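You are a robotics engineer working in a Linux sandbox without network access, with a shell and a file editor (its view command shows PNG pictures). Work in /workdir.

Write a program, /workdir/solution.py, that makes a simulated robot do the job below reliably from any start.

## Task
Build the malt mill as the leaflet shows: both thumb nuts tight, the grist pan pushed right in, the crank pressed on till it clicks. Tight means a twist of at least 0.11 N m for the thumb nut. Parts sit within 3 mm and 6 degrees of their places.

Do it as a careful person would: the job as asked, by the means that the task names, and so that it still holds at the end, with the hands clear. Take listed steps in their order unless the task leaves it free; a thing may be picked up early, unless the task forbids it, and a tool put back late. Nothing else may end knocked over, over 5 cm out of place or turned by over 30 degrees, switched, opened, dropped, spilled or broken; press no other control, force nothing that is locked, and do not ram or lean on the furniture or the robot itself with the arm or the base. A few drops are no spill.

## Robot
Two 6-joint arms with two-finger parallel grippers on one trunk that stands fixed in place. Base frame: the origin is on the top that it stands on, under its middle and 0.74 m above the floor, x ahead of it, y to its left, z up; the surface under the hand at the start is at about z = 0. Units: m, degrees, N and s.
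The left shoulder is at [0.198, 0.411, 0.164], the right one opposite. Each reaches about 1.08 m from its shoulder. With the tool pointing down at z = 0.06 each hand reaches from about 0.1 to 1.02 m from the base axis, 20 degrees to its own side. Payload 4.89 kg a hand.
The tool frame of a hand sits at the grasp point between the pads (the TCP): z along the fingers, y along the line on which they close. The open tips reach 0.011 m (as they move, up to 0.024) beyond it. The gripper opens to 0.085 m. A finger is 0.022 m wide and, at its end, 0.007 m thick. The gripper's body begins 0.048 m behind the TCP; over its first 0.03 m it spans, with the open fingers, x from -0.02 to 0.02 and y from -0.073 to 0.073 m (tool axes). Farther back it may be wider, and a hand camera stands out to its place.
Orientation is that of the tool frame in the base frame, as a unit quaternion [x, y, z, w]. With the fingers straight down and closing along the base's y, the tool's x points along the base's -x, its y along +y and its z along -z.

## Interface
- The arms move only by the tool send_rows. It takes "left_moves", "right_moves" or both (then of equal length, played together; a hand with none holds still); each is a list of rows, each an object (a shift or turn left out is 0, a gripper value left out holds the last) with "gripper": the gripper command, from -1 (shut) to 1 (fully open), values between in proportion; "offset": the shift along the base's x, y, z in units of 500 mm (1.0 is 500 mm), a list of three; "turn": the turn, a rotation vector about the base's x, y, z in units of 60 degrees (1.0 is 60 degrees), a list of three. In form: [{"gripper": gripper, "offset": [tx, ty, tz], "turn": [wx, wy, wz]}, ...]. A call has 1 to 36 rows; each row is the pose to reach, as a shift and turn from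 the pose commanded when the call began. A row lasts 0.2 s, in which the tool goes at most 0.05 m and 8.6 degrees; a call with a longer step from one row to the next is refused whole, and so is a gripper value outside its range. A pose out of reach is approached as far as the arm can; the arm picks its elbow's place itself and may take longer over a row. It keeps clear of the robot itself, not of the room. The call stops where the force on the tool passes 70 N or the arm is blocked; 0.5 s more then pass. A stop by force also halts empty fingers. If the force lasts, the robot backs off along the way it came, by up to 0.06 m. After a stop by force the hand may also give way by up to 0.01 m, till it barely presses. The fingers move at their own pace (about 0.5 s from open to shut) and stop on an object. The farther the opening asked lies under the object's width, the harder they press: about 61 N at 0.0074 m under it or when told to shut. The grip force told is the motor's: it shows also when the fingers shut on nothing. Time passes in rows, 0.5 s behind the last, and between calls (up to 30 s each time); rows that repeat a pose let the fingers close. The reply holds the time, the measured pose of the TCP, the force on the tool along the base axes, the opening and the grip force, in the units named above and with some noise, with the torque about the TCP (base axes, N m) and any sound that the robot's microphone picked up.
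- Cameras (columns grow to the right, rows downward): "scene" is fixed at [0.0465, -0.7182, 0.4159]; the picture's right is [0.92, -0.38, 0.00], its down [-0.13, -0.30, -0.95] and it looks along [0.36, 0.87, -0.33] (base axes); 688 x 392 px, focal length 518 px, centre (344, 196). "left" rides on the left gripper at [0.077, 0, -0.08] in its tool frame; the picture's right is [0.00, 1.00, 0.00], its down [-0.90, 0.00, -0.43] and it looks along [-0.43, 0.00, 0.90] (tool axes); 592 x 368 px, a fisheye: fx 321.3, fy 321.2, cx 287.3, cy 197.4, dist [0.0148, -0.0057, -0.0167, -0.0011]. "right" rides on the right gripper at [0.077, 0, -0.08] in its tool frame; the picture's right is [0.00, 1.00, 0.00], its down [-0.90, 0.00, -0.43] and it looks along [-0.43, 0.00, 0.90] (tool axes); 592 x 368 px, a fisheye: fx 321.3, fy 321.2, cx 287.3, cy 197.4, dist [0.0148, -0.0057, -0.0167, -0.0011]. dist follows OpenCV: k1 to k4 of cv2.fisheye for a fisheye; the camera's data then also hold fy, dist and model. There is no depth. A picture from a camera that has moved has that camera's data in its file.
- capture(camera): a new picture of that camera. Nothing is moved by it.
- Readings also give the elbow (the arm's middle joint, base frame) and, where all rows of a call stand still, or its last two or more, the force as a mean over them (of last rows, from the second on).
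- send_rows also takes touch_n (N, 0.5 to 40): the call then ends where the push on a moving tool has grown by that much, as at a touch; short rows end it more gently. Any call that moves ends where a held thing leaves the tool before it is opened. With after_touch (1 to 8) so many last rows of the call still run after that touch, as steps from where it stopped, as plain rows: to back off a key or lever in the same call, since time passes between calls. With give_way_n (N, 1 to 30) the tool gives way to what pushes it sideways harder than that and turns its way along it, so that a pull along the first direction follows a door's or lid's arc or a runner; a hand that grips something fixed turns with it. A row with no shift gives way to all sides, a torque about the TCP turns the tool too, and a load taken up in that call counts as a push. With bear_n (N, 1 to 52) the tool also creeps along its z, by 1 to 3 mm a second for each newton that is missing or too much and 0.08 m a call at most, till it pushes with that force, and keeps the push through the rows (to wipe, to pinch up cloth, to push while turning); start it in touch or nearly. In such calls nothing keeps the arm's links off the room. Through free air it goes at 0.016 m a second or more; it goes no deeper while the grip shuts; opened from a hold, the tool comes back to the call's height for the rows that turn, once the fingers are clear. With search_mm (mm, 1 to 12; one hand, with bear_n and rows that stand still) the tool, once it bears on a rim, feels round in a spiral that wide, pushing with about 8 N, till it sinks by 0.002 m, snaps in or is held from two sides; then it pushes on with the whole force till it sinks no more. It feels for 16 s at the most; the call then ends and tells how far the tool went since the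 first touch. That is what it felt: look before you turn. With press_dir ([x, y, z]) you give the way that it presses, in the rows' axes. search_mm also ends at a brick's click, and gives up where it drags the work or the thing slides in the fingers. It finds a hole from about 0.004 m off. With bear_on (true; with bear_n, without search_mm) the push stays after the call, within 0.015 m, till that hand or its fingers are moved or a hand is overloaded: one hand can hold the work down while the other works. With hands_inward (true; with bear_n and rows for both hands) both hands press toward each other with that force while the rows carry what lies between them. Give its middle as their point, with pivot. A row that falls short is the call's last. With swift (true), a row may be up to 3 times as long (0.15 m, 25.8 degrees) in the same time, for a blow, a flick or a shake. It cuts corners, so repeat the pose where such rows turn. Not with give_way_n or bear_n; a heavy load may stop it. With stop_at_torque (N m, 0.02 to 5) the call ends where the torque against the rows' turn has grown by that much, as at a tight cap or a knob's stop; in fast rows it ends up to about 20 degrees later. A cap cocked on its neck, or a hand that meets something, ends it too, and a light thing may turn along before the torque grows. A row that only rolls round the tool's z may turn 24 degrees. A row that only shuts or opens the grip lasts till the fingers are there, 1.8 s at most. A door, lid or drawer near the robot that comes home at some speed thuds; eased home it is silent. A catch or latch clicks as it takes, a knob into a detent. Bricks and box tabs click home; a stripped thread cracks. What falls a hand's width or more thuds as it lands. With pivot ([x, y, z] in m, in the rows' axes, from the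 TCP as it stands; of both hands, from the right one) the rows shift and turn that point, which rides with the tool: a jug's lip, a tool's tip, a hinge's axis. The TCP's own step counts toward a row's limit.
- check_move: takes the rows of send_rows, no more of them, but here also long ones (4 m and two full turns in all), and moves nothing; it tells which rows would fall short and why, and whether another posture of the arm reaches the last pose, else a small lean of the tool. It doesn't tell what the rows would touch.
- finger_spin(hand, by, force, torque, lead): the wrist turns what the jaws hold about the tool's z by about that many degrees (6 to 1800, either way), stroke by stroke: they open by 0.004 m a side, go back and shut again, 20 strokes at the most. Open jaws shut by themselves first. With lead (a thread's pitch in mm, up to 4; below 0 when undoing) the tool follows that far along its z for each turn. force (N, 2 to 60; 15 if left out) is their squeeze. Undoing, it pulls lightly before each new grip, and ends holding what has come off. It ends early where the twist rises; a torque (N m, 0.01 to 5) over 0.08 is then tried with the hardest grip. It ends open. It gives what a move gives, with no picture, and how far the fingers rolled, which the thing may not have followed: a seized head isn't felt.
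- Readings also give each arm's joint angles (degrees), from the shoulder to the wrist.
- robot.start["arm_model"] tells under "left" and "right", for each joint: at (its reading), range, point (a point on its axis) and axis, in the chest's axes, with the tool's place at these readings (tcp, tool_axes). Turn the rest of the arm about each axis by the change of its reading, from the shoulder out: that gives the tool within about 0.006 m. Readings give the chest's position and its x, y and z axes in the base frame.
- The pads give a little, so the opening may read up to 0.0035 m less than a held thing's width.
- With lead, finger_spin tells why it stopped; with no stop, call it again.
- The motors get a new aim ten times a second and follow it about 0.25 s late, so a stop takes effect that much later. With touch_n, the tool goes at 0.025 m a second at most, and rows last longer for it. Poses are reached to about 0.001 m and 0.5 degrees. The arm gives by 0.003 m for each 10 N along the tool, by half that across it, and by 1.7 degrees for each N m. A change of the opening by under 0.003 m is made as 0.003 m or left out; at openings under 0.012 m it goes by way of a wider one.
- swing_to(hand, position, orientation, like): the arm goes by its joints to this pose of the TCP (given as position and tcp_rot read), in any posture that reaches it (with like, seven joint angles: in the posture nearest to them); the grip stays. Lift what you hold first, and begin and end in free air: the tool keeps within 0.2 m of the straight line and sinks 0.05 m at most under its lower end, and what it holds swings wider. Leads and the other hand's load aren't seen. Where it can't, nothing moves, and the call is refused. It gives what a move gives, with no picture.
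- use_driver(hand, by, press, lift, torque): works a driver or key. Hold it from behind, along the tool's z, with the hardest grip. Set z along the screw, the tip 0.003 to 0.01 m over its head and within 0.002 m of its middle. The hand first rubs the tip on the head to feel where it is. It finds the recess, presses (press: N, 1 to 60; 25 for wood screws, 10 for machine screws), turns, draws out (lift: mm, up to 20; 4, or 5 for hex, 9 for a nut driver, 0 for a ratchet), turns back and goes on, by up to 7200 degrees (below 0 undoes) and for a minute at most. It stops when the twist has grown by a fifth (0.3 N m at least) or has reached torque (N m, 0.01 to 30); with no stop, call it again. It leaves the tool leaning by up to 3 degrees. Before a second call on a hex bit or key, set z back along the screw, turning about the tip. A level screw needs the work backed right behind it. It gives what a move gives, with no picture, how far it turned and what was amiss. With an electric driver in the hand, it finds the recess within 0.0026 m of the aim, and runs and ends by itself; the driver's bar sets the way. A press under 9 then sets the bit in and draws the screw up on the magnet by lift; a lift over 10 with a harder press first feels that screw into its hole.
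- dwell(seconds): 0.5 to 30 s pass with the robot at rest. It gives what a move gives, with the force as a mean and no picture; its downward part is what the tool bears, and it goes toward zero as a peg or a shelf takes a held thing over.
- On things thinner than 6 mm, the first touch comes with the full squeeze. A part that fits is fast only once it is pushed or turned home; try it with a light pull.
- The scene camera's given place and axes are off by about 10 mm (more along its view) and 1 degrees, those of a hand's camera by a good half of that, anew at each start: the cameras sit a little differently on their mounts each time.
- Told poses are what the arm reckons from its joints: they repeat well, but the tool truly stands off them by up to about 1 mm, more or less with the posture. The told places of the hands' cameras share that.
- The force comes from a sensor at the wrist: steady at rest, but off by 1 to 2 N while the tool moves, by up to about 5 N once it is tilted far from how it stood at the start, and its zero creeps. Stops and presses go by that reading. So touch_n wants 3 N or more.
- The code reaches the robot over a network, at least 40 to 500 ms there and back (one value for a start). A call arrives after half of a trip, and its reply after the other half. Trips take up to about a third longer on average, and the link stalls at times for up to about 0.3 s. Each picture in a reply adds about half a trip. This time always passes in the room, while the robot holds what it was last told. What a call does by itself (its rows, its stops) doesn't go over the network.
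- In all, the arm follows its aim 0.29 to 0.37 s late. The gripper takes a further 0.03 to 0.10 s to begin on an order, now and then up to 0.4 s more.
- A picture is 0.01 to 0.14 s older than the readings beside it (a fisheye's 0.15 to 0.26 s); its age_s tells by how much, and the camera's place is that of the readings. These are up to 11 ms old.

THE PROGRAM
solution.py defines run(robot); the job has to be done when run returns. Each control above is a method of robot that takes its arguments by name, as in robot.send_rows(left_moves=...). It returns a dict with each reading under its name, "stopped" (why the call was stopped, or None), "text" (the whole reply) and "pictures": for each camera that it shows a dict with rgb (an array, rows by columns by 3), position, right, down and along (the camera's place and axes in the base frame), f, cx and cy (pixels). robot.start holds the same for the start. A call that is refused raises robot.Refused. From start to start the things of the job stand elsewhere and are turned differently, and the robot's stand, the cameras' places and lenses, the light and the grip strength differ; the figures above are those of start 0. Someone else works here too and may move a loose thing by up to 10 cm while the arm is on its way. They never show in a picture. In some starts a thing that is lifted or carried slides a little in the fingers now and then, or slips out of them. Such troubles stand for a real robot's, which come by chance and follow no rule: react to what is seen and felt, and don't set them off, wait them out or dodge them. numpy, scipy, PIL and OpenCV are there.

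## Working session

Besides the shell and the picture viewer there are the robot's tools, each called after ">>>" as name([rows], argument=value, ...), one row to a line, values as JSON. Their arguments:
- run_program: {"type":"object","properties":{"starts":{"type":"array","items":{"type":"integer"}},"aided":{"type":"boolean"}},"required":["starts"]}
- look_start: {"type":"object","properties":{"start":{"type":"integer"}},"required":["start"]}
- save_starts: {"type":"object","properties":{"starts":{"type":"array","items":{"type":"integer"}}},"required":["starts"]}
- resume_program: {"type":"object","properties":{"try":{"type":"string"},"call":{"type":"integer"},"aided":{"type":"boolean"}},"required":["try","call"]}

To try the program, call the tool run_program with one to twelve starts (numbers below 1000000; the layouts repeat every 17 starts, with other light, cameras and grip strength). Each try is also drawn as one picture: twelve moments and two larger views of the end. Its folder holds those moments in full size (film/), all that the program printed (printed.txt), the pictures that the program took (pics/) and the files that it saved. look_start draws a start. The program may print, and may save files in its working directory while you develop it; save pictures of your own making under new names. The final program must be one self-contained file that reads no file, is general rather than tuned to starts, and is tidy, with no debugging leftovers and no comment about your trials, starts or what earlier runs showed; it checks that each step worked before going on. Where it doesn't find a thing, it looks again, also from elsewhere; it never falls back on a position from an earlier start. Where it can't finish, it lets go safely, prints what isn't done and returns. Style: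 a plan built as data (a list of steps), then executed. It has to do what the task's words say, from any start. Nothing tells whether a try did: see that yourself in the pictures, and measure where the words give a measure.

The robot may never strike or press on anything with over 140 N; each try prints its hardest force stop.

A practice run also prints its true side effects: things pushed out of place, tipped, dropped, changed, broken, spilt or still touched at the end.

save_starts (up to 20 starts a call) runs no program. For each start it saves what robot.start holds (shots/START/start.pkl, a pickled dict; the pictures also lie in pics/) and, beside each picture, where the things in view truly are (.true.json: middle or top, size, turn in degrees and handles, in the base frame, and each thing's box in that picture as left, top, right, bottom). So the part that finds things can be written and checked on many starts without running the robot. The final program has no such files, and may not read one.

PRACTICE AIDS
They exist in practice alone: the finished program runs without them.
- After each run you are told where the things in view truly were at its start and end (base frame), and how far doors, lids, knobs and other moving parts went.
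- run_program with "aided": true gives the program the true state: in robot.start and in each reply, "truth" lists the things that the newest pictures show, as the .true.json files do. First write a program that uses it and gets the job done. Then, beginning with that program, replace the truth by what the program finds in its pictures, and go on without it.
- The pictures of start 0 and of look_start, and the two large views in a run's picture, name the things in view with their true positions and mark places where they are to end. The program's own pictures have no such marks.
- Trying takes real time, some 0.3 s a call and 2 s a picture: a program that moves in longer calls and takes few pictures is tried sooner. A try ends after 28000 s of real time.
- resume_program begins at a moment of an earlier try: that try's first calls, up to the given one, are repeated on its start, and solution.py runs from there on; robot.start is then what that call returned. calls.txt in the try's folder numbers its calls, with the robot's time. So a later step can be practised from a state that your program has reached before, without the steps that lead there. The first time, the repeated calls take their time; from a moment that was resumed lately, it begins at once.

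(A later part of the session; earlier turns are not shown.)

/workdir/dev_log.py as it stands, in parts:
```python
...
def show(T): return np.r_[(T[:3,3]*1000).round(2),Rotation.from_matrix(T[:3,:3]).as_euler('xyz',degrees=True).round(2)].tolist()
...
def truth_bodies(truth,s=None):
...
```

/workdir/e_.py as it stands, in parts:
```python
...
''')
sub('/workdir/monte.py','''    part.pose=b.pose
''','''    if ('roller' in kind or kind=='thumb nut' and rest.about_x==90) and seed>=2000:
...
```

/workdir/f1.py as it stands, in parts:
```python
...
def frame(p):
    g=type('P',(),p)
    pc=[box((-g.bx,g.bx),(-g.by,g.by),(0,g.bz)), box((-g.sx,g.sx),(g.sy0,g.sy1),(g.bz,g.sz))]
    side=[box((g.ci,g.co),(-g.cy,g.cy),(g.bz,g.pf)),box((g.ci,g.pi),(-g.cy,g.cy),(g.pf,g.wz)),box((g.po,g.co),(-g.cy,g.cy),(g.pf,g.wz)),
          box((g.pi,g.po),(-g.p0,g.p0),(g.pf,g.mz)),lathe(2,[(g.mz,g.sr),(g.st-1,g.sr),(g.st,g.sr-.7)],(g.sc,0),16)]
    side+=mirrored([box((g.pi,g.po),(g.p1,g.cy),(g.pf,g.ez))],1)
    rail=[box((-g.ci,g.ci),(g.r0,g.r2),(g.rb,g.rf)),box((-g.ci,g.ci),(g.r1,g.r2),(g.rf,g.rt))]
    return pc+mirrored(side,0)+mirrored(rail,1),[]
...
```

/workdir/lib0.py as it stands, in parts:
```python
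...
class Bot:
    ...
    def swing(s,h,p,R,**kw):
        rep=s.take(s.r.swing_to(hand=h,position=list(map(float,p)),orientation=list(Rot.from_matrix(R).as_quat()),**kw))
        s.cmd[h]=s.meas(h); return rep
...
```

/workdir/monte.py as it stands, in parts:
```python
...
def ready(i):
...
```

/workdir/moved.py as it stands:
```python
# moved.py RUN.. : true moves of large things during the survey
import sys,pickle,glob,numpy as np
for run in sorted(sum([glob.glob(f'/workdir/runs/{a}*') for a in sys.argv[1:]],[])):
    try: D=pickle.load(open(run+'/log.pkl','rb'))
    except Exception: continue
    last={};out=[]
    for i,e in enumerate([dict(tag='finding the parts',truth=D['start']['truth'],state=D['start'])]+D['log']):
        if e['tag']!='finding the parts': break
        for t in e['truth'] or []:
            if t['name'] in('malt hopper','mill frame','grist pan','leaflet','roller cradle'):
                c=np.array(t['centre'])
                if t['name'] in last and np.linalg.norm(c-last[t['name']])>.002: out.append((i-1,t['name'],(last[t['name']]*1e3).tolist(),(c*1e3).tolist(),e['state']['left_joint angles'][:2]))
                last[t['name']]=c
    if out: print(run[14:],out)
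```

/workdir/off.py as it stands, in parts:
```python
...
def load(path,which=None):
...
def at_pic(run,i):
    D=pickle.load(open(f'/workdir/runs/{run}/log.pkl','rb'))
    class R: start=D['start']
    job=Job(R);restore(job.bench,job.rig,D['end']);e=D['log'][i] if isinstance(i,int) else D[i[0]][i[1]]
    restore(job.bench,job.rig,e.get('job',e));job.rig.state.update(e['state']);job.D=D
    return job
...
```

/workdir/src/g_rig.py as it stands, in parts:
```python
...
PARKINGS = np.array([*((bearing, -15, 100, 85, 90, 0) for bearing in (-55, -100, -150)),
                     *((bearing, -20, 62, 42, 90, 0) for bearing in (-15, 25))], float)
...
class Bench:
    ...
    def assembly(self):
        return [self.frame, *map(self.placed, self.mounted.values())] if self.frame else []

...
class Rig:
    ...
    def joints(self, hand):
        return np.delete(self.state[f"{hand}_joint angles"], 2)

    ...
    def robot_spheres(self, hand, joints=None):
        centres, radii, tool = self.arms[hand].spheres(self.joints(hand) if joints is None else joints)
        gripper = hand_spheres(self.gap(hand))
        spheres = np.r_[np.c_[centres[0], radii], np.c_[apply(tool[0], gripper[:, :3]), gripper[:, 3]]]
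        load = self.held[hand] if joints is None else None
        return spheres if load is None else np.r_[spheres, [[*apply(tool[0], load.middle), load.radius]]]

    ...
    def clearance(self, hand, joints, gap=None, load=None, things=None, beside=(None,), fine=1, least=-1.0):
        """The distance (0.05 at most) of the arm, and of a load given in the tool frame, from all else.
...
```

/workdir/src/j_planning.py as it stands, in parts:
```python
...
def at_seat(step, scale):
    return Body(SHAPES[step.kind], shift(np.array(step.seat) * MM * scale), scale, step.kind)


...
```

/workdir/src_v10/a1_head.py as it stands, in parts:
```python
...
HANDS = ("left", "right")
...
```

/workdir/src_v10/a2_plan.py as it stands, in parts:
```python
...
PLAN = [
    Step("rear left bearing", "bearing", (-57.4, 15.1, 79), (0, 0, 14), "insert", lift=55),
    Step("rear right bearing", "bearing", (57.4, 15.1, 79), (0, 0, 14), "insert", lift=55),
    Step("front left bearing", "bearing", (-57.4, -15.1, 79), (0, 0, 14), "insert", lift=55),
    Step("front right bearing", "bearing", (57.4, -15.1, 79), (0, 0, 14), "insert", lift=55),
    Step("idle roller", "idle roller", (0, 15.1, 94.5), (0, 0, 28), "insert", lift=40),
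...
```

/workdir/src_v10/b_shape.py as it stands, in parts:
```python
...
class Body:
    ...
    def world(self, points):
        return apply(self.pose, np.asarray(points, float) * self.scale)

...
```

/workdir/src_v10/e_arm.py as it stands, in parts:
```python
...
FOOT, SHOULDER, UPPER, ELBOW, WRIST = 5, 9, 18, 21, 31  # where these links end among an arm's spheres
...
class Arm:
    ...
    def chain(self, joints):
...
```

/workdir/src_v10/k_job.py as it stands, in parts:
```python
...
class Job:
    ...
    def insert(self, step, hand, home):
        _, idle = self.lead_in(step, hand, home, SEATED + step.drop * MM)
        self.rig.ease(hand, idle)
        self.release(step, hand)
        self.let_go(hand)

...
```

>>> run_program(starts=[61,62,63,64,65,66,67,73], aided=true)

```text
start 61: the program ran to its end; ended at 1691 s after 547 calls; force stops 0; side effects: none; picture: runs/044_start61/film.png
truly, at the start (base frame, m): mill frame middle [0.205, 0.108, 0.06], turned -25.0 degrees; bronze bearing middle [0.041, 0.107, 0.012], turned 92.0 degrees; bronze bearing middle [0.216, -0.05, 0.012], turned 99.0 degrees; bronze bearing middle [0.192, 0.289, 0.012], turned -146.0 degrees; drive roller middle [0.341, -0.097, 0.015], turned -17.0 degrees; idle roller middle [0.41, -0.106, 0.015], turned 163.0 degrees; keeper bar middle [0.485, 0.317, 0.005], turned -176.0 degrees; keeper bar middle [0.215, 0.445, 0.005], turned 115.0 degrees; malt hopper middle [0.395, 0.167, 0.047], turned -80.0 degrees; grist pan middle [0.356, 0.423, 0.016], turned -126.0 degrees; thumb nut middle [0.149, -0.079, 0.003], turned 13.0 degrees; thumb nut middle [0.254, -0.094, 0.003], turned 36.0 degrees; mill crank middle [0.25, -0.27, 0.006], turned 39.0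 degrees; leaflet middle [0.594, -0.187, 0.136], turned -87.0 degrees; roller cradle middle [0.377, -0.095, 0.0], turned -107.0 degrees
truly, at the end (base frame, m): mill frame middle [0.202, 0.109, 0.06], turned -12.0 degrees; bronze bearing middle [0.142, 0.107, 0.092], turned -12.0 degrees; bronze bearing middle [0.256, 0.082, 0.092], turned -12.0 degrees; drive roller middle [0.211, 0.092, 0.092], turned -102.0 degrees; idle roller middle [0.206, 0.125, 0.092], turned 78.0 degrees; keeper bar middle [0.145, 0.122, 0.108], turned 168.0 degrees; keeper bar middle [0.26, 0.097, 0.108], turned -13.0 degrees; malt hopper middle [0.202, 0.11, 0.131], turned 168.0 degrees; grist pan middle [0.2, 0.099, 0.033], turned -13.0 degrees; thumb nut middle [0.259, 0.097, 0.127], turned 52.0 degrees; thumb nut middle [0.145, 0.122, 0.127], turned 168.0 degrees; mill crank middle [0.313, 0.069, 0.058], turned -105.0 degrees
grist pan into the frame's mouth: the pan doesn't go in
The malt mill is built.
real 1759

start 62: the program ran to its end; ended at 1650 s after 522 calls; force stops 0; side effects: none; picture: runs/044_start62/film.png
truly, at the start (base frame, m): mill frame middle [0.345, 0.149, 0.054], turned -99.0 degrees; bronze bearing middle [0.33, 0.451, 0.009], turned -4.0 degrees; bronze bearing middle [0.158, 0.118, 0.009], turned 3.0 degrees; bronze bearing middle [0.373, 0.468, 0.009], turned 68.0 degrees; bronze bearing middle [0.239, 0.174, 0.009], turned 19.0 degrees; drive roller middle [0.373, -0.102, 0.013], turned -2.0 degrees; idle roller middle [0.438, -0.093, 0.013], turned 177.0 degrees; keeper bar middle [0.327, 0.295, 0.003], turned 97.0 degrees; keeper bar middle [0.209, 0.307, 0.003], turned 175.0 degrees; malt hopper middle [0.196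, 0.581, 0.042], turned 83.0 degrees; grist pan middle [0.573, 0.334, 0.013], turned -171.0 degrees; thumb nut middle [0.116, 0.11, 0.001], turned -149.0 degrees; thumb nut middle [0.274, -0.095, 0.001], turned 103.0 degrees; mill crank middle [0.271, -0.163, 0.004], turned 2.0 degrees; leaflet middle [0.609, -0.034, 0.124], turned -83.0 degrees; roller cradle middle [0.406, -0.092, -0.001], turned -93.0 degrees
truly, at the end (base frame, m): mill frame middle [0.345, 0.149, 0.054], turned -99.0 degrees; bronze bearing middle [0.351, 0.093, 0.084], turned -98.0 degrees; bronze bearing middle [0.322, 0.098, 0.084], turned 81.0 degrees; bronze bearing middle [0.339, 0.206, 0.084], turned 81.0 degrees; drive roller middle [0.329, 0.14, 0.084], turned 171.0 degrees; idle roller middle [0.359, 0.148, 0.084], turned -9.0 degrees; keeper bar middle [0.336, 0.095, 0.099], turned 82.0 degrees; keeper bar middle [0.353, 0.203, 0.099], turned 80.0 degrees; malt hopper middle [0.344, 0.149, 0.12], turned -98.0 degrees; grist pan middle [0.334, 0.151, 0.029], turned -99.0 degrees; thumb nut middle [0.336, 0.096, 0.117], turned -34.0 degrees; thumb nut middle [0.353, 0.203, 0.117], turned 175.0 degrees; mill crank middle [0.314, 0.044, 0.052], turned 167.0 degrees
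rear right bearing: the hopper seems to have been moved
front right bearing: the bearing isn't where it was seen
front right bearing: the bearing isn't where it was seen
The malt mill is built.
real 1770

start 63: the program ran to its end; ended at 1567 s after 523 calls; force stops 0; side effects: none; picture: runs/044_start63/film.png
truly, at the start (base frame, m): mill frame middle [0.414, -0.029, 0.058], turned 94.0 degrees; bronze bearing middle [0.362, 0.095, 0.012], turned 69.0 degrees; bronze bearing middle [0.283, -0.087, 0.012], turned 99.0 degrees; bronze bearing middle [0.211, -0.117, 0.012], turned -18.0 degrees; bronze bearing middle [0.247, 0.05, 0.012], turned 65.0 degrees; drive roller middle [0.375, -0.259, 0.016], turned 3.0 degrees; idle roller middle [0.44, -0.245, 0.016], turned -178.0 degrees; keeper bar middle [0.179, 0.343, 0.006], turned -92.0 degrees; keeper bar middle [0.4, 0.194, 0.006], turned -45.0 degrees; malt hopper middle [0.549, 0.199, 0.045], turned -59.0 degrees; grist pan middle [0.52, 0.393, 0.016], turned -130.0 degrees; thumb nut middle [0.233, -0.2, 0.004], turned -94.0 degrees; thumb nut middle [0.098, -0.057, 0.004], turned 32.0 degrees; mill crank middle [0.248, -0.368, 0.006], turned -37.0 degrees; leaflet middle [0.614, -0.328, 0.134], turned -94.0 degrees; roller cradle middle [0.407, -0.246, 0.001], turned -88.0 degrees
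truly, at the end (base frame, m): mill frame middle [0.393, -0.034, 0.058], turned 107.0 degrees; drive roller middle [0.404, -0.018, 0.088], turned 17.0 degrees; keeper bar middle [0.377, 0.02, 0.104], turned 107.0 degrees; keeper bar middle [0.41, -0.087, 0.104], turned -74.0 degrees; malt hopper middle [0.393, -0.035, 0.126], turned -73.0 degrees; grist pan middle [0.404, -0.031, 0.033], turned 108.0 degrees; thumb nut middle [0.41, -0.087, 0.122], turned 100.0 degrees; thumb nut middle [0.377, 0.019, 0.122], turned -18.0 degrees; mill crank middle [0.374, 0.077, 0.056], turned 8.0 degrees
The malt mill is built.
real 1607

start 64: the program ran to its end; ended at 1786 s after 546 calls; force stops 0; side effects: none; picture: runs/044_start64/film.png
truly, at the start (base frame, m): mill frame middle [0.292, 0.01, 0.056], turned -50.0 degrees; bronze bearing middle [0.448, -0.104, 0.007], turned -69.0 degrees; bronze bearing middle [0.278, 0.167, 0.007], turned 146.0 degrees; bronze bearing middle [0.345, 0.228, 0.007], turned -6.0 degrees; bronze bearing middle [0.531, 0.252, 0.007], turned -65.0 degrees; drive roller middle [0.252, -0.207, 0.011], turned -13.0 degrees; idle roller middle [0.323, -0.209, 0.011], turned 167.0 degrees; keeper bar middle [0.521, 0.188, 0.001], turned 179.0 degrees; keeper bar middle [0.397, 0.217, 0.001], turned -132.0 degrees; malt hopper middle [0.521, 0.077, 0.042], turned -103.0 degrees; grist pan middle [0.308, 0.415, 0.011], turned -156.0 degrees; thumb nut middle [0.176, -0.204, -0.001], turned -100.0 degrees; mill crank middle [0.248, -0.416, 0.001], turned 0.0 degrees; leaflet middle [0.503, -0.386, 0.127], turned -89.0 degrees; roller cradle middle [0.289, -0.202, -0.004], turned -103.0 degrees
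truly, at the end (base frame, m): mill frame middle [0.292, 0.011, 0.056], turned -50.0 degrees; bronze bearing middle [0.242, 0.047, 0.088], turned -50.0 degrees; malt hopper middle [0.291, 0.011, 0.127], turned -50.0 degrees; grist pan middle [0.284, 0.004, 0.029], turned -50.0 degrees; thumb nut middle [0.329, -0.034, 0.123], turned -4.0 degrees; mill crank middle [0.355, -0.088, 0.054], turned 126.0 degrees
left thumb nut: the thumb nut seems to have been moved
left thumb nut: the thumb nut isn't where it was seen
grist pan into the frame's mouth: the left arm fell short
grist pan into the frame's mouth: the left arm fell short
grist pan into the frame's mouth: the left arm fell short
The malt mill is built.
real 1718

start 65: the program ran to its end; ended at 2375 s after 773 calls; force stops 0; side effects: none; picture: runs/044_start65/film.png
truly, at the start (base frame, m): mill frame middle [0.353, 0.153, 0.061], turned 97.0 degrees; bronze bearing middle [0.255, 0.351, 0.016], turned 98.0 degrees; bronze bearing middle [0.208, 0.21, 0.016], turned -11.0 degrees; bronze bearing middle [0.032, 0.124, 0.016], turned 52.0 degrees; bronze bearing middle [0.211, 0.158, 0.016], turned -12.0 degrees; drive roller middle [0.287, -0.05, 0.019], turned -27.0 degrees; idle roller middle [0.35, -0.069, 0.019], turned 153.0 degrees; keeper bar middle [0.007, 0.313, 0.01], turned -81.0 degrees; keeper bar middle [0.098, 0.269, 0.01], turned 137.0 degrees; malt hopper middle [0.355, 0.374, 0.049], turned 90.0 degrees; grist pan middle [0.1, 0.571, 0.019], turned 79.0 degrees; thumb nut middle [0.221, 0.091, 0.008], turned 86.0 degrees; thumb nut middle [0.147, -0.045, 0.008], turned -121.0 degrees; mill crank middle [0.079, -0.105, 0.01], turned 2.0 degrees; leaflet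 middle [0.549, -0.144, 0.125], turned -81.0 degrees; roller cradle middle [0.321, -0.054, 0.005], turned -117.0 degrees
truly, at the end (base frame, m): mill frame middle [0.357, 0.148, 0.061], turned 126.0 degrees; bronze bearing middle [0.377, 0.095, 0.091], turned -54.0 degrees; bronze bearing middle [0.401, 0.112, 0.091], turned 126.0 degrees; bronze bearing middle [0.313, 0.184, 0.091], turned -54.0 degrees; idle roller middle [0.345, 0.139, 0.091], turned -144.0 degrees; keeper bar middle [0.39, 0.103, 0.106], turned 125.0 degrees; malt hopper middle [0.357, 0.148, 0.128], turned 126.0 degrees; grist pan middle [0.365, 0.153, 0.036], turned 126.0 degrees; thumb nut middle [0.389, 0.103, 0.124], turned 4.0 degrees; thumb nut middle [0.324, 0.192, 0.124], turned -178.0 degrees; mill crank middle [0.303, 0.245, 0.059], turned -97.0 degrees
front left bearing: the bearing isn't where it was seen
front left bearing: a part slipped out of the fingers
front right bearing: the bearing isn't where it was seen
right keeper bar: a part slipped out of the fingers
grist pan into the frame's mouth: a part slipped out of the fingers
grist pan into the frame's mouth: a part slipped out of the fingers
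The malt mill is built.
real 2542

start 66: the program ran to its end; ended at 1652 s after 523 calls; force stops 0; side effects: none; picture: runs/044_start66/film.png
truly, at the start (base frame, m): mill frame middle [0.35, 0.031, 0.058], turned -86.0 degrees; bronze bearing middle [0.328, -0.118, 0.01], turned -132.0 degrees; bronze bearing middle [0.522, 0.285, 0.01], turned -177.0 degrees; bronze bearing middle [0.499, 0.058, 0.01], turned -64.0 degrees; bronze bearing middle [0.224, 0.368, 0.01], turned 38.0 degrees; drive roller middle [0.436, -0.169, 0.014], turned 10.0 degrees; idle roller middle [0.501, -0.144, 0.014], turned -170.0 degrees; keeper bar middle [0.196, 0.042, 0.004], turned -69.0 degrees; keeper bar middle [0.252, 0.465, 0.004], turned 133.0 degrees; malt hopper middle [0.312, 0.203, 0.045], turned 24.0 degrees; grist pan middle [0.412, 0.446, 0.014], turned 157.0 degrees; thumb nut middle [0.225, -0.076, 0.002], turned -93.0 degrees; thumb nut middle [0.225, -0.153, 0.002], turned 15.0 degrees; mill crank middle [0.199, -0.309, 0.004], turned 23.0 degrees; leaflet middle [0.658, -0.271, 0.125], turned -83.0 degrees; roller cradle middle [0.467, -0.15, -0.001], turned -80.0 degrees
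truly, at the end (base frame, m): mill frame middle [0.346, 0.033, 0.058], turned -75.0 degrees; bronze bearing middle [0.316, 0.085, 0.09], turned 106.0 degrees; bronze bearing middle [0.347, -0.027, 0.09], turned -74.0 degrees; drive roller middle [0.334, 0.017, 0.089], turned -164.0 degrees; idle roller middle [0.361, 0.037, 0.089], turned 15.0 degrees; keeper bar middle [0.33, 0.088, 0.106], turned -76.0 degrees; keeper bar middle [0.361, -0.024, 0.106], turned 105.0 degrees; malt hopper middle [0.346, 0.034, 0.128], turned -75.0 degrees; grist pan middle [0.336, 0.03, 0.032], turned -74.0 degrees; thumb nut middle [0.361, -0.023, 0.125], turned -137.0 degrees; thumb nut middle [0.33, 0.089, 0.125], turned 3.0 degrees; mill crank middle [0.362, -0.083, 0.056], turned -175.0 degrees
right keeper bar: the right arm fell short
hopper: the hopper seems to have been moved
The malt mill is built.
real 1831

start 67: the program ran to its end; ended at 1924 s after 647 calls; force stops 0; side effects: none; picture: runs/044_start67/film.png
truly, at the start (base frame, m): mill frame middle [0.339, -0.181, 0.065], turned -175.0 degrees; bronze bearing middle [0.244, 0.113, 0.016], turned 125.0 degrees; bronze bearing middle [0.185, -0.006, 0.016], turned 146.0 degrees; bronze bearing middle [0.163, -0.179, 0.016], turned 176.0 degrees; bronze bearing middle [0.134, 0.23, 0.016], turned 93.0 degrees; drive roller middle [0.419, -0.449, 0.02], turned 36.0 degrees; idle roller middle [0.467, -0.397, 0.02], turned -144.0 degrees; keeper bar middle [0.349, 0.046, 0.01], turned 176.0 degrees; keeper bar middle [0.297, 0.004, 0.01], turned -129.0 degrees; malt hopper middle [0.519, 0.053, 0.052], turned 74.0 degrees; grist pan middle [0.451, 0.252, 0.02], turned -98.0 degrees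; thumb nut middle [0.162, -0.309, 0.008], turned 170.0 degrees; thumb nut middle [0.281, -0.384, 0.008], turned -131.0 degrees; mill crank middle [0.236, -0.474, 0.011], turned 3.0 degrees
truly, at the end (base frame, m): mill frame middle [0.339, -0.181, 0.065], turned -175.0 degrees; bronze bearing middle [0.398, -0.191, 0.097], turned -176.0 degrees; drive roller middle [0.326, -0.166, 0.097], turned 94.0 degrees; idle roller middle [0.34, -0.196, 0.097], turned -86.0 degrees; keeper bar middle [0.28, -0.185, 0.113], turned -175.0 degrees; malt hopper middle [0.339, -0.18, 0.136], turned 5.0 degrees; grist pan middle [0.339, -0.169, 0.038], turned -174.0 degrees; thumb nut middle [0.28, -0.185, 0.132], turned 16.0 degrees; thumb nut middle [0.397, -0.176, 0.132], turned 45.0 degrees; mill crank middle [0.221, -0.174, 0.063], turned 91.0 degrees; roller cradle middle [0.44, -0.416, 0.005], turned -51.0 degrees
front left bearing: a part slipped out of the fingers
left keeper bar: the thumb nut seems to have been moved
left keeper bar: the thumb nut isn't where it was seen
hopper: a part slipped out of the fingers
hopper: a part slipped out of the fingers
The malt mill is built.
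real 2058

start 73: the program ran to its end; ended at 1713 s after 539 calls; force stops 0; side effects: none; picture: runs/044_start73/film.png
truly, at the start (base frame, m): mill frame middle [0.223, 0.113, 0.055], turned 13.0 degrees; bronze bearing middle [0.081, 0.047, 0.008], turned -28.0 degrees; bronze bearing middle [0.202, 0.247, 0.008], turned 165.0 degrees; bronze bearing middle [0.079, 0.216, 0.008], turned 121.0 degrees; bronze bearing middle [0.151, 0.371, 0.008], turned 145.0 degrees; drive roller middle [0.35, -0.088, 0.012], turned 35.0 degrees; idle roller middle [0.399, -0.039, 0.012], turned -145.0 degrees; keeper bar middle [0.485, 0.189, 0.002], turned -114.0 degrees; keeper bar middle [0.197, 0.38, 0.002], turned -5.0 degrees; malt hopper middle [0.422, 0.329, 0.042], turned -81.0 degrees; grist pan middle [0.257, 0.54, 0.012], turned -98.0 degrees; thumb nut middle [0.209, -0.145, 0.0], turned -84.0 degrees; thumb nut middle [0.164, -0.141, 0.0], turned 56.0 degrees; mill crank middle [0.247, -0.27, 0.002], turned -28.0 degrees; leaflet middle [0.607, -0.157, 0.135], turned -83.0 degrees; roller cradle middle [0.371, -0.059, -0.003], turned -55.0 degrees
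truly, at the end (base frame, m): mill frame middle [0.223, 0.113, 0.055], turned 12.0 degrees; bronze bearing middle [0.282, 0.11, 0.086], turned 12.0 degrees; drive roller middle [0.237, 0.101, 0.086], turned -78.0 degrees; keeper bar middle [0.279, 0.125, 0.102], turned -169.0 degrees; malt hopper middle [0.222, 0.114, 0.124], turned -169.0 degrees; grist pan middle [0.226, 0.103, 0.029], turned 11.0 degrees; thumb nut middle [0.279, 0.125, 0.121], turned 139.0 degrees; mill crank middle [0.338, 0.12, 0.053], turned -79.0 degrees
crank: a part slipped out of the fingers
The malt mill is built.
real 1740
```

```bash
cd /workdir; cp -r src src_v11; python3 verdict.py 044 | cut -c1-250; grep -l leant runs/044*/trace.txt; grep -n -B22 -A2 "SETBACK" runs/044_start61/trace.txt | cut -c1-220
```

```text
044_start61 13 of 13 crank0[0.1, -0.7, 0.3]y-3t90 pan0[0.1, 0.2, -0.9]y-1t0
044_start62 13 of 13 crank0[-0.8, 0.2, 0.3]y-4t90 pan0[-0.3, -1.5, -0.4]y0t0
044_start63 13 of 13 crank0[0.1, 0.4, 0.1]y-9t90 pan0[-0.3, -1.5, -0.1]y1t0
044_start64 13 of 13 crank0[-1.2, 0.1, 0.9]y-4t90 pan0[0.2, -0.2, -0.1]y0t0
044_start65 13 of 13 crank0[0.1, 1.2, -0.1]y-43t90 pan0[-0.7, 0.4, -0.7]y0t0
044_start66 13 of 13 crank0[0.1, 0.7, 0.7]y-10t90 pan0[0.3, -0.1, 0.4]y1t0
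044_start67 13 of 13 crank0[-0.6, -1.8, -0.1]y-4t90 pan0[-1.0, -1.5, -1.1]y1t0
044_start73 13 of 13 crank0[-0.6, -2.0, -0.5]y-1t90 pan0[0.9, -0.2, -1.1]y-1t0
runs/044_start62/trace.txt
1194-471 t1515.6  {'right_moves': 10, 'touch_n': 7} [304.9, 424.5, 41.6] F[0.1, 0.7, 1.3] gap18.7 g0.1
1195-472 t1516.8  {'right_moves': 1} [304.9, 424.5, 41.5] F[0.1, 0.5, 0.9] gap2.9 g83.2
1196-473 capture right [147]
1197-   # held [-0.94,-0.17,0.16,-0.0,-0.08,-0.92] 0.287 gap 2.9 2.439
1198-474 t1519.1  {'right_moves': 5, 'touch_n': 13} [305.6, 424.9, 71.4] F[0.4, 0.8, 0.4] gap2.9 g83.9
1199-475 t1528.9  {'right_moves': 36} [302.0, 30.9, 264.2] F[0.1, 1.4, -0.9] gap2.9 g83.7
1200-476 t1533.7  {'right_moves': 20} [172.3, -71.0, 156.2] F[0.4, -0.1, -0.5] gap2.9 g83.7
1201-477 capture right [148]
1202-478 t1537.8  {'right_moves': 7, 'touch_n': 9} [198.3, -56.6, 92.5] F[0.0, 0.3, 0.2] gap2.9 g83.1
1203-479 capture right [149]
1204-   # load [1.56,-0.09,-1.88,0.11,-0.28,-0.16] 0.308 0.509 SLID
1205-   # frame [-1.73,-1.21,-0.12,0.0,0.0,0.06] 0.398
1206-480 t1540.1  {'right_moves': 5, 'touch_n': 9} [194.3, -56.2, 67.2] F[0.7, 0.6, -0.6] gap2.9 g83.3
1207-481 capture right [150]
1208-   # load [0.17,0.01,-0.29,-0.13,0.02,-0.08] 0.47 0.483 
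1209-   # frame [0.09,-0.13,0.08,0.0,0.0,-0.01] 0.435
1210-482 t1541.6  {'right_moves': 2} [194.3, -57.0, 61.3] F[0.2, 0.7, -0.2] gap2.9 g83.1
1211-483 t1543.4  {'right_moves': 22, 'touch_n': 4} [195.8, -48.1, 61.0] F[-0.1, -0.4, -0.4] gap2.9 g83.8 {'stopped in row 6 (right hand)': "the force on the tool changed by as much as was asked; the commanded pose now l
1212-   # off [-0.3, -44.94, 2.83]
1213-484 t1544.7  {'right_moves': 18, 'touch_n': 8} [196.1, -47.6, 61.5] F[-0.1, -1.8, -0.7] gap2.9 g83.5 {'stopped in row 3 (right hand)': "the force on the tool changed by as much as was asked; the commanded pose now l
1214-   # off [-0.11, -44.39, 3.33]
1215-485 t1545.8  {'right_moves': 2} [194.2, -56.6, 60.4] F[-0.1, 0.4, -0.4] gap2.9 g83.1
1216:   # SETBACK the pan doesn't go in
1217-   # == grist pan into the frame's mouth cp17 call 485 real 1638
1218-486 t1555.6  {'right_moves': 36} [400.5, 247.7, 311.9] F[0.0, 0.1, 0.2] gap2.9 g84.1
```

```bash
cd /workdir && grep -n -B6 "SETBACK.*fell" runs/044_start64/trace.txt | cut -c1-420; grep -n transfer runs/044_start64/trace.txt | tail -8;  grep -n -B4 "SETBACK.*fell" runs/044_start66/trace.txt | cut -c1-420
```

```text
875-442 capture left [145]
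876-443 t1478.0  {'left_moves': 5, 'touch_n': 9} [276.9, 484.4, 86.2] F[-0.3, -0.7, 0.6] gap31.9 g0.0
877-444 capture left [146]
878-   # seen [-1.21,0.23,0.0,0.0,0.0,1.29] 0.354 0.9919999837875366
879-445 t1482.1  {'left_moves': 9, 'touch_n': 7} [280.3, 473.4, 46.1] F[0.0, -0.4, 0.9] gap31.9 g0.0 {'left hand out of reach, approached as far as the arm can': "row 9 (row 9: the arm would meet the robot's body; short by 0.008 m and 0.0 degrees)"}
880-446 t1484.3  {'left_moves': 5} [277.7, 480.1, 72.5] F[0.0, -0.5, -0.2] gap31.9 g0.0
881:   # SETBACK the left arm fell short
--
894-456 capture left [149]
895-457 t1528.5  {'left_moves': 5, 'touch_n': 9} [274.0, 491.2, 80.5] F[0.3, 0.2, 0.5] gap31.9 g0.1
896-458 capture left [150]
897-   # seen [-2.14,1.29,0.0,0.0,0.0,1.91] 0.298 0.9869999885559082
898-459 t1531.1  {'left_moves': 10, 'touch_n': 7} [275.0, 487.6, 73.2] F[-0.2, -0.4, 0.6] gap31.9 g0.0 {'left hand out of reach, approached as far as the arm can': "row 2 (row 2: the arm would meet the robot's body; short by 0.006 m and 1.0 degrees)"}
899-460 t1532.5  {'left_moves': 1} [273.5, 490.7, 80.0] F[0.0, 0.2, 0.2] gap31.9 g0.0
900:   # SETBACK the left arm fell short
--
913-470 capture left [153]
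914-471 t1578.9  {'left_moves': 5, 'touch_n': 9} [280.5, 475.4, 88.5] F[-0.1, -1.0, 0.2] gap31.9 g0.0
915-472 capture left [154]
916-   # seen [-1.1,0.4,0.0,0.0,0.0,1.48] 0.32 0.9929999709129333
917-473 t1582.8  {'left_moves': 10, 'touch_n': 7} [283.2, 469.7, 48.5] F[-0.4, -0.9, 0.5] gap31.9 g0.1 {'left hand out of reach, approached as far as the arm can': "row 8 (row 8: the arm would meet the robot's body; short by 0.004 m and 0.0 degrees)"}
918-474 t1584.9  {'left_moves': 5} [280.6, 472.4, 74.1] F[-0.2, -0.6, -0.4] gap31.9 g0.0
919:   # SETBACK the left arm fell short
783:   # transfer crank right crank 4.017 tilt 20.0 20.0 
836:   # transfer hopper right hopper 0.549 tilt 0.0 0.0 
871:   # transfer pan left grist pan into the frame's mouth 3.555 tilt 15.0 15.0 
890:   # transfer pan left grist pan into the frame's mouth 5.916 tilt 22.5 22.5 
909:   # transfer pan left grist pan into the frame's mouth 7.819 tilt 7.5 7.5 
928:   # transfer pan right None 2.64 tilt 0.0 0.0 
954:   # transfer pan right grist pan into the frame's mouth 1.08 tilt 7.5 7.5 
993:   # transfer pan left grist pan right in 4.412 tilt 32.344 30.0 
1076-287 t809.3  {'right_moves': 13} [252.5, 435.4, 133.7] F[0.6, 0.6, 0.5] gap31.3 g0.0
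1077-288 capture right [99]
1078-289 t812.3  {'right_moves': 5, 'touch_n': 9} [252.7, 454.3, 102.9] F[0.5, 0.3, 0.3] gap31.3 g0.1 {'right hand out of reach, approached as far as the arm can': "row 3 (row 3: the arm would meet the robot's body; short by 0.013 m and 0.0 degrees)"}
1079-290 t813.9  {'right_moves': 3} [252.5, 435.1, 133.2] F[-0.1, 0.8, -0.4] gap31.3 g0.0
1080:   # SETBACK the right arm fell short
```

```bash
cd /workdir && grep -n -B7 -A3 leant runs/044_start62/trace.txt | cut -c1-260; grep -n "SETBACK\|transfer" runs/044_start62/trace.txt | head -12 | cut -c1-200; python3 moved.py 044_start62 | cut -c1-300
```

```text
689-   # candidate keeper bar 180 0 [165.0, -403.0, 3.0] 0.032 0.3440000116825104
690-   # candidate keeper bar 180 0 [158.0, -455.0, 3.0] 0.038 0.010999999940395355
691-   # stock [[pan,[573.0,335.0,13.0]],[crank,[270.0,-161.0,3.0]],[drive roller,[373.0,-101.0,13.0]],[idle roller,[437.0,-92.0,13.0]],[keeper bar,[209.0,307.0,3.0]],[bearing,[239.0,174.0,9.0]],[bearing,[330.0,451.0,9.0]],[bearing,[373.0,468.0,9.0]],[thumb nu
692-   # == making room round the frame cp1 call 84 real 422
693-   # == rear left bearing cp2 call 84 real 432
694-85 t279.0  {'right_moves': 12} [395.8, 428.5, 133.5] F[-0.1, 0.3, -0.2] gap85.3 g0.1
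695-86 capture right [34]
696:87 t286.1  {'left_moves': 21} [-202.1, 725.8, 366.3] F[0.3, -0.3, -0.3] gap85.3 g0.1 {'the left upper arm leant on something, up to 6 N': ''}
697-88 t288.9  {'right_moves': 10} [350.6, 428.9, 133.8] F[0.5, 0.1, -0.4] gap85.3 g0.1
698-89 capture right [35]
699-   # inspected bearing [372.55,467.4,-6.56,0.0,0.0,-111.14] moved [0.0,179.876] 0.46 [86.0, 86.0] 1.0
700:   # transfer bearing left rear left bearing 0.897 tilt 0.0 0.0 
760:   # SETBACK the hopper seems to have been moved
820:   # transfer bearing left rear right bearing 0.885 tilt 0.0 0.0 
858:   # transfer bearing left front left bearing 1.285 tilt 0.0 0.0 
898:   # SETBACK the bearing isn't where it was seen
1218:   # SETBACK the bearing isn't where it was seen
1538:   # transfer bearing left front right bearing 0.879 tilt 0.0 0.0 
1576:   # transfer idle roller right idle roller 1.245 tilt 0.0 14.0 
1624:   # transfer drive roller right drive roller 3.176 tilt 0.0 31.0 
1661:   # transfer keeper bar right left keeper bar 0.862 tilt 0.0 0.0 
1696:   # transfer keeper bar left right keeper bar 1.302 tilt 0.0 0.0 
1733:   # transfer thumb nut left left thumb nut 0.897 tilt 0.0 0.0 
```

```bash
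cd /workdir && cat > swing.py <<'EOF'
# swing.py RUN..: how far the crank hangs off the vertical at the end
import sys,pickle,numpy as np,glob
for run in sorted(sum([glob.glob(f'/workdir/runs/{a}*') for a in sys.argv[1:]],[])):
    try: D=pickle.load(open(run+'/log.pkl','rb'))
    except Exception: continue
    out=None
    for e in D['log']:
        T={t['name']:t for t in e['truth'] or []}
        if all(k in T for k in('mill frame','mill crank','drive roller')) and e['tag'][:4] in('hopp','gris'):
            a=np.radians(T['mill frame']['yaw']);y=np.array([-np.sin(a),np.cos(a),0]);d=(np.array(T['mill crank']['centre'])-T['drive roller']['centre'])
            out=f"{d@y*1e3:.1f}mm {np.degrees(np.arctan2(d@y,-d[2])):.1f}deg",T['mill crank']
    if out: print(run[-11:],out[0],end=' | ')
print(out[1])
EOF
python3 swing.py 044 040 037
```

```text
037_start37 0.4mm 0.6deg | 037_start38 0.0mm 0.0deg | 037_start40 0.1mm 0.2deg | 037_start42 -0.7mm -1.1deg | 037_start43 0.6mm 1.1deg | 037_start44 0.1mm 0.1deg | 040_start53 0.6mm 1.0deg | 040_start56 -0.3mm -0.4deg | 040_start57 -0.8mm -1.4deg | 040_start60 -1.0mm -1.8deg | 044_start61 -1.3mm -2.2deg | 044_start62 0.2mm 0.4deg | 044_start63 0.9mm 1.6deg | 044_start64 -0.1mm -0.2deg | 044_start65 0.7mm 1.3deg | 044_start66 1.2mm 2.0deg | 044_start67 -1.2mm -2.0deg | 044_start73 -2.4mm -4.2deg | {'name': 'mill crank', 'centre': [0.338, 0.12, 0.053], 'size': [0.087, 0.021, 0.072], 'yaw': -79.0, 'tilt': 90, 'foot_top_z': [0.009, 0.097]}
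```

```bash
cd /workdir && sed -n 691p runs/044_start62/trace.txt | cut -c250-700; grep -n hopper runs/044_start62/trace.txt | head -24 | cut -c1-200; cat > /tmp/t.py <<'EOF'
import sys; sys.path.insert(0,'/workdir'); from off import *
job=at_pic('044_start62',34);rig=job.rig
h=[b for b in job.bench.loose if b.kind=='hopper'][0];print(show(h.pose),h.scale,job.bench.table, rig.joints('left'))
last=None
for i,e in enumerate(job.D['log']):
    for t in e['truth'] or []:
        if t['name']=='malt hopper' and (t['centre'],t['yaw'])!=last: last=(t['centre'],t['yaw']);print(i,t);
    if i>60:break
T=[b for b in truth_bodies(job.D['start']['truth']) if b.kind=='hopper'][0]
for b in range(-50,-151,-10):
    q=np.r_[b,PARKINGS[0,1:]];s=rig.robot_spheres('left',q)
    print(b,[ (round(c.min()*1e3,1),int(c.argmin())+FOOT) for c in (x.clearance(s[FOOT:,:3],s[FOOT:,3]) for x in (h,T))],end=' ')
EOF
python3 /tmp/t.py; sed -n 60,119p src/e_arm.py
```

```text
humb nut,[274.0,-94.0,1.0]],[thumb nut,[116.0,110.0,1.0]],[bearing,[722.0,252.0,9.0]],[hopper,[196.0,581.0,42.0]],[keeper bar,[328.0,295.0,3.0]]] missing {}
43:   # candidate hopper 0 0 [563.0, 331.0, 38.0] 0.273 0.953000009059906
44:   # candidate hopper 0 0 [563.0, 331.0, 38.0] 0.274 0.953000009059906
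45:   # candidate hopper 0 0 [578.0, 346.0, 46.0] 0.14 0.5099999904632568
46:   # candidate hopper 0 0 [558.0, 330.0, 41.0] 0.159 0.5529999732971191
47:   # candidate hopper 0 0 [578.0, 346.0, 46.0] 0.141 0.515999972820282
48:   # candidate hopper 0 0 [573.0, 267.0, 44.0] 0.066 0.2849999964237213
49:   # candidate hopper 0 0 [335.0, 121.0, 43.0] 0.174 0.9800000190734863
50:   # candidate hopper 0 0 [349.0, 153.0, 40.0] 0.233 0.9629999995231628
51:   # candidate hopper 0 0 [335.0, 121.0, 43.0] 0.18 0.9800000190734863
52:   # candidate hopper 0 0 [317.0, 142.0, 48.0] 0.161 0.9580000042915344
53:   # candidate hopper 0 0 [350.0, 152.0, 40.0] 0.185 0.9589999914169312
54:   # candidate hopper 0 0 [314.0, 161.0, 39.0] 0.045 0.5809999704360962
67:   # candidate hopper 0 0 [563.0, 331.0, 38.0] 0.273 0.953000009059906
68:   # candidate hopper 0 0 [563.0, 331.0, 38.0] 0.274 0.953000009059906
69:   # candidate hopper 0 0 [578.0, 346.0, 46.0] 0.14 0.5099999904632568
70:   # candidate hopper 0 0 [558.0, 330.0, 41.0] 0.159 0.5529999732971191
71:   # candidate hopper 0 0 [578.0, 346.0, 46.0] 0.141 0.515999972820282
72:   # candidate hopper 0 0 [573.0, 267.0, 44.0] 0.066 0.2849999964237213
73:   # candidate hopper 0 0 [335.0, 121.0, 43.0] 0.174 0.9800000190734863
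74:   # candidate hopper 0 0 [349.0, 153.0, 40.0] 0.233 0.9629999995231628
75:   # candidate hopper 0 0 [335.0, 121.0, 43.0] 0.18 0.9800000190734863
76:   # candidate hopper 0 0 [317.0, 142.0, 48.0] 0.161 0.9580000042915344
77:   # candidate hopper 0 0 [350.0, 152.0, 40.0] 0.185 0.9589999914169312
78:   # candidate hopper 0 0 [314.0, 161.0, 39.0] 0.045 0.5809999704360962
[196.09, 581.01, -6.56, 0.0, 0.0, 83.2] 0.9447111850353664 -0.006557163974984731 [-1.002e+02 -1.500e+01  1.000e+02  8.500e+01  8.970e+01  1.000e-01]
0 {'name': 'malt hopper', 'centre': [0.196, 0.581, 0.042], 'size': [0.085, 0.122, 0.097], 'yaw': 83.0, 'tilt': 0, 'foot_top_z': [-0.007, 0.09]}
35 {'name': 'malt hopper', 'centre': [0.176, 0.61, 0.042], 'size': [0.085, 0.122, 0.097], 'yaw': 64.0, 'tilt': 0, 'foot_top_z': [-0.007, 0.09]}
-50 [(np.float64(50.0), 5), (np.float64(50.0), 5)] -60 [(np.float64(50.0), 5), (np.float64(50.0), 5)] -70 [(np.float64(50.0), 5), (np.float64(50.0), 5)] -80 [(np.float64(50.0), 5), (np.float64(50.0), 5)] -90 [(np.float64(50.0), 5), (np.float64(50.0), 5)] -100 [(np.float64(47.8), 7), (np.float64(47.2), 7)] -110 [(np.float64(29.9), 7), (np.float64(29.3), 7)] -120 [(np.float64(16.8), 7), (np.float64(16.2), 7)] -130 [(np.float64(9.2), 7), (np.float64(8.7), 7)] -140 [(np.float64(6.5), 7), (np.float64(6.1), 7)] -150 [(np.float64(6.4), 7), (np.float64(6.0), 7)] 
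        elbow = self.base + UPPER_ARM * leaning(q[:, 1])
        wrist = elbow + FOREARM * leaning(q[:, 1] + q[:, 2])
        centre = wrist + WRIST_SIDE * aside + WRIST_OUT * leaning(pitch + np.pi / 2)
        axes = (Rotation.from_euler("ZYX", np.c_[bearing, pitch, self.side * (np.pi / 2 - q[:, 4])])
                * Rotation.from_euler("z", -self.side * q[:, 5:])).as_matrix() @ DOWN[:3, :3]
        tool = np.tile(np.eye(4), (len(q), 1, 1))
        tool[:, :3, :3], tool[:, :3, 3] = axes, centre + WRIST_DOWN * axes[:, :, 2]
        return aside, elbow, wrist, centre, tool

    def tool(self, joints):
        return self.chain(joints)[-1]

    def solve(self, poses):
        """Joints for tool poses, elbow up and wrist outward; NaN where a pose is out of reach."""
        poses = np.reshape(poses, (-1, 4, 4))
        along = poses[:, :3, 2]
        centre = poses[:, :3, 3] - WRIST_DOWN * along - self.base
        with np.errstate(invalid="ignore"):
            bearing = (np.arctan2(centre[:, 1], centre[:, 0])
                       - np.arcsin(self.side * WRIST_SIDE / np.hypot(centre[:, 0], centre[:, 1])))
            out = np.c_[np.cos(bearing), np.sin(bearing), 0 * bearing]
            left = np.cross(Z, out)
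            roll = np.arcsin((along * left).sum(1))
            pitch = np.arctan2(-(along * out).sum(1), -along[:, 2])
            r = (centre * out).sum(1) - WRIST_OUT * np.cos(pitch)
            h = centre[:, 2] + WRIST_OUT * np.sin(pitch)
            bend = np.arccos((r * r + h * h - UPPER_ARM ** 2 - FOREARM ** 2) / (2 * UPPER_ARM * FOREARM))
            lift = np.arctan2(r, h) - np.arctan2(FOREARM * np.sin(bend), UPPER_ARM + FOREARM * np.cos(bend))
            ahead = out * np.cos(pitch)[:, None] - Z * np.sin(pitch)[:, None]
            spin = np.arctan2(-(poses[:, :3, 1] * ahead).sum(1), -(poses[:, :3, 0] * ahead).sum(1))
            q = np.degrees(np.c_[self.side * bearing, lift, bend, lift + bend - pitch,
                                 np.pi / 2 - self.side * roll, -self.side * spin])
            q[:, 0] = wrap(q[:, 0])
            good = ((q > self.limits[:, 0]) & (q < self.limits[:, 1])).all(1) & (abs(q[:, 4] - 90) < 72) & (q[:, 2] > 12)
        q[~good] = np.nan
        return q

    def spheres(self, joints):
        """Centres (postures x spheres x 3) and radii of spheres that fill the links, and the tool poses."""
        aside, elbow, wrist, centre, tool = self.chain(joints)
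        base = np.broadcast_to(self.base, elbow.shape)
        down = tool[:, :3, 2]
        links = [(base - 0.102 * Z, base, 0.082, 1),
                 (base - 0.145 * Z, base + 0.005 * Z, 0.066, 4),
                 (base + 0.06 * aside, base + 0.155 * aside, 0.068, 3),
                 (base + 0.138 * aside, elbow + 0.138 * aside, 0.056, 10),
                 (elbow + 0.15 * aside, elbow + 0.02 * aside, 0.066, 3),
                 (elbow + 0.007 * aside, wrist + 0.007 * aside, 0.047, 10),
                 (wrist - 0.015 * aside, wrist + WRIST_SIDE * aside, 0.047, 5),
                 (1.2 * (wrist + WRIST_SIDE * aside) - 0.2 * centre, centre, 0.047, 4),
                 (centre - 0.02 * down, centre + 0.08 * down, 0.047, 4)]
        centres = np.concatenate([np.linspace(a, b, n, axis=1) for a, b, _, n in links], 1)
        return centres, np.concatenate([np.full(n, r) for _, _, r, n in links]), tool


def finger_pads(gap):
    tip, y = tip_reach(gap) / MM, gap / 2 / MM
    link = prism(0, [(y + 7, tip - 18), (y + 14, tip - 20), (y + 34, tip - 52), (y + 7, tip - 52)], (-11, 11))
    return Shape(mirrored([box((-11, 11), (y, y + 7.5), (tip - 38, tip)), link], 1), step=20)
```

```bash
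cd /workdir && grep -c leant runs/*/trace.txt | grep -v ':0'; grep -h leant runs/*/trace.txt | cut -c1-200; cat > /tmp/t.py <<'EOF'
import sys; sys.path.insert(0,'/workdir'); from off import *
job=at_pic('044_start62',34);rig=job.rig;arm=rig.arms['left'];print(arm.base)
for k in (0,35):
  T=[b for b in truth_bodies(job.D['log'][k]['truth'],.9447) if b.kind=='hopper'][0]
  for a in (.1,.12,.138,.155,.18):
    o=[]
    for b in range(-100,-151,-10):
        aside=arm.chain(np.r_[b,PARKINGS[0,1:]])[0][0];c=arm.base+a*aside
        o.append(np.linalg.norm(T.world(T.shape.points)-c,axis=1).min()*1e3)
    print(k,a,np.round(o))
EOF
python3 /tmp/t.py; ls runs/044_start62/film
```

```text
runs/035_start11/trace.txt:1
runs/036_start27/trace.txt:1
runs/044_start62/trace.txt:1
83 t266.2  {'left_moves': 36} [-165.4, 743.9, 424.8] F[-0.3, 0.3, 0.1] gap85.1 g0.0 {'the left upper arm leant on something, up to 6 N': ''}
334 t1049.3  {'left_moves': 27} [296.9, 270.0, 589.4] F[0.5, -0.4, -0.4] gap28.5 g0.2 {'the left upper arm leant on something, up to 21 N': ''}
87 t286.1  {'left_moves': 21} [-202.1, 725.8, 366.3] F[0.3, -0.3, -0.3] gap85.3 g0.1 {'the left upper arm leant on something, up to 6 N': ''}
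[0.0602 0.4201 0.164 ]
0 0.1 [129. 116. 105.  96.  90.  88.]
0 0.12 [124. 109.  97.  88.  82.  79.]
0 0.138 [120. 103.  90.  82.  77.  75.]
0 0.155 [116.  98.  85.  78.  75.  75.]
0 0.18 [111.  91.  79.  75.  76.  76.]
35 0.1 [142. 131. 122. 115. 111. 109.]
35 0.12 [133. 119. 109. 102.  98.  96.]
35 0.138 [127. 111.  99.  92.  87.  86.]
35 0.155 [124. 105.  91.  84.  80.  79.]
35 0.18 [124. 101.  83.  76.  75.  75.]
00_0s.png
01_39s.png
02_96s.png
03_146s.png
04_227s.png
05_355s.png
06_497s.png
07_703s.png
08_1008s.png
09_1213s.png
10_1444s.png
11_1650s.png
```

```bash
cd /workdir && python3 - <<'EOF'
import cv2,numpy as np
a=[cv2.imread(f'runs/044_start62/film/{n}.png') for n in ('04_227s','05_355s')];print(a[0].shape)
cv2.imwrite('v/sh.png',np.hstack([cv2.resize(x,None,fx=700/x.shape[1],fy=700/x.shape[1]) for x in a]))
EOF
grep -n -B3 -A2 leant runs/036_start27/trace.txt | cut -c1-200
```

```text
(400, 640, 3)
1196-   # == pan1 cp9 call 331 real 831
1197-332 t1039.7  {'right_moves': 24} [583.1, -396.1, 320.6] F[0.2, -0.7, -1.3] gap28.1 g0.0
1198-333 t1043.1  {'right_moves': 13} [387.7, -654.3, 367.0] F[-0.2, -0.6, -0.7] gap28.1 g0.0
1199:334 t1049.3  {'left_moves': 27} [296.9, 270.0, 589.4] F[0.5, -0.4, -0.4] gap28.5 g0.2 {'the left upper arm leant on something, up to 21 N': ''}
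1200-335 t1051.1  {'left_moves': 5} [200.4, 206.8, 612.6] F[0.6, -0.3, -0.3] gap28.5 g0.1
1201-336 t1056.4  {'right_moves': 22} [549.6, -28.1, 284.2] F[0.4, -1.5, -0.9] gap28.1 g0.0
```

View /workdir/v/sh.png

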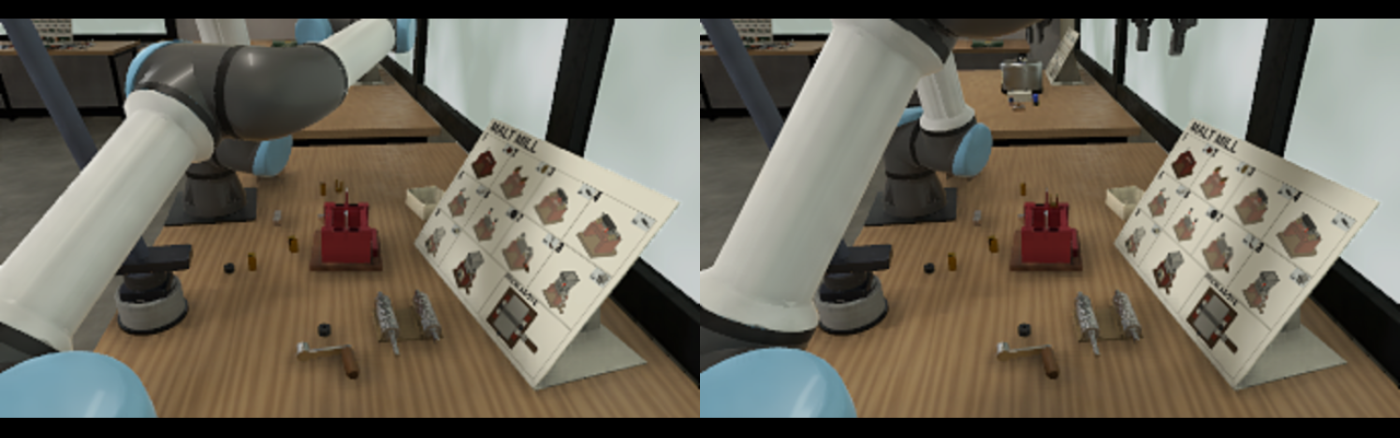

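```bash
cd /workdir && cat > /tmp/t.py <<'EOF'
import sys; sys.argv=['x']; exec(open('/workdir/monte.py').read())
for i in range(17):
    bench,rig,P=ready(i);o=[]
    built=replace(bench,mounted={s.name:at_seat(s,bench.frame.scale) for s in PLAN})
    for hand in HANDS:
        B=np.arange(-170,131,10)
        for name,bodies in (('loose',bench.loose),('mill',built.assembly()),('mast',bench.fixtures)):
            g=np.array([min(b.clearance(s[:,:3],s[:,3]).min() for b in bodies) for s in (rig.robot_spheres(hand,np.r_[x,PARKINGS[0,1:]])[FOOT:SHOULDER] for x in B)])
            if g.min()<.03: o.append(f'{hand} {name} {g.min()*1e3:.0f} at {B[g<.025].tolist()}')
    print(i,*o)
EOF
python3 /tmp/t.py
```

```text
0 left mill 22 at [-60, -50]
1
2
3
4
5
6
7
8
9 right mill 30 at []
10
11 left loose 6 at [-170, -160, -150, -140, -130, -120]
12
13
14
15
16
```

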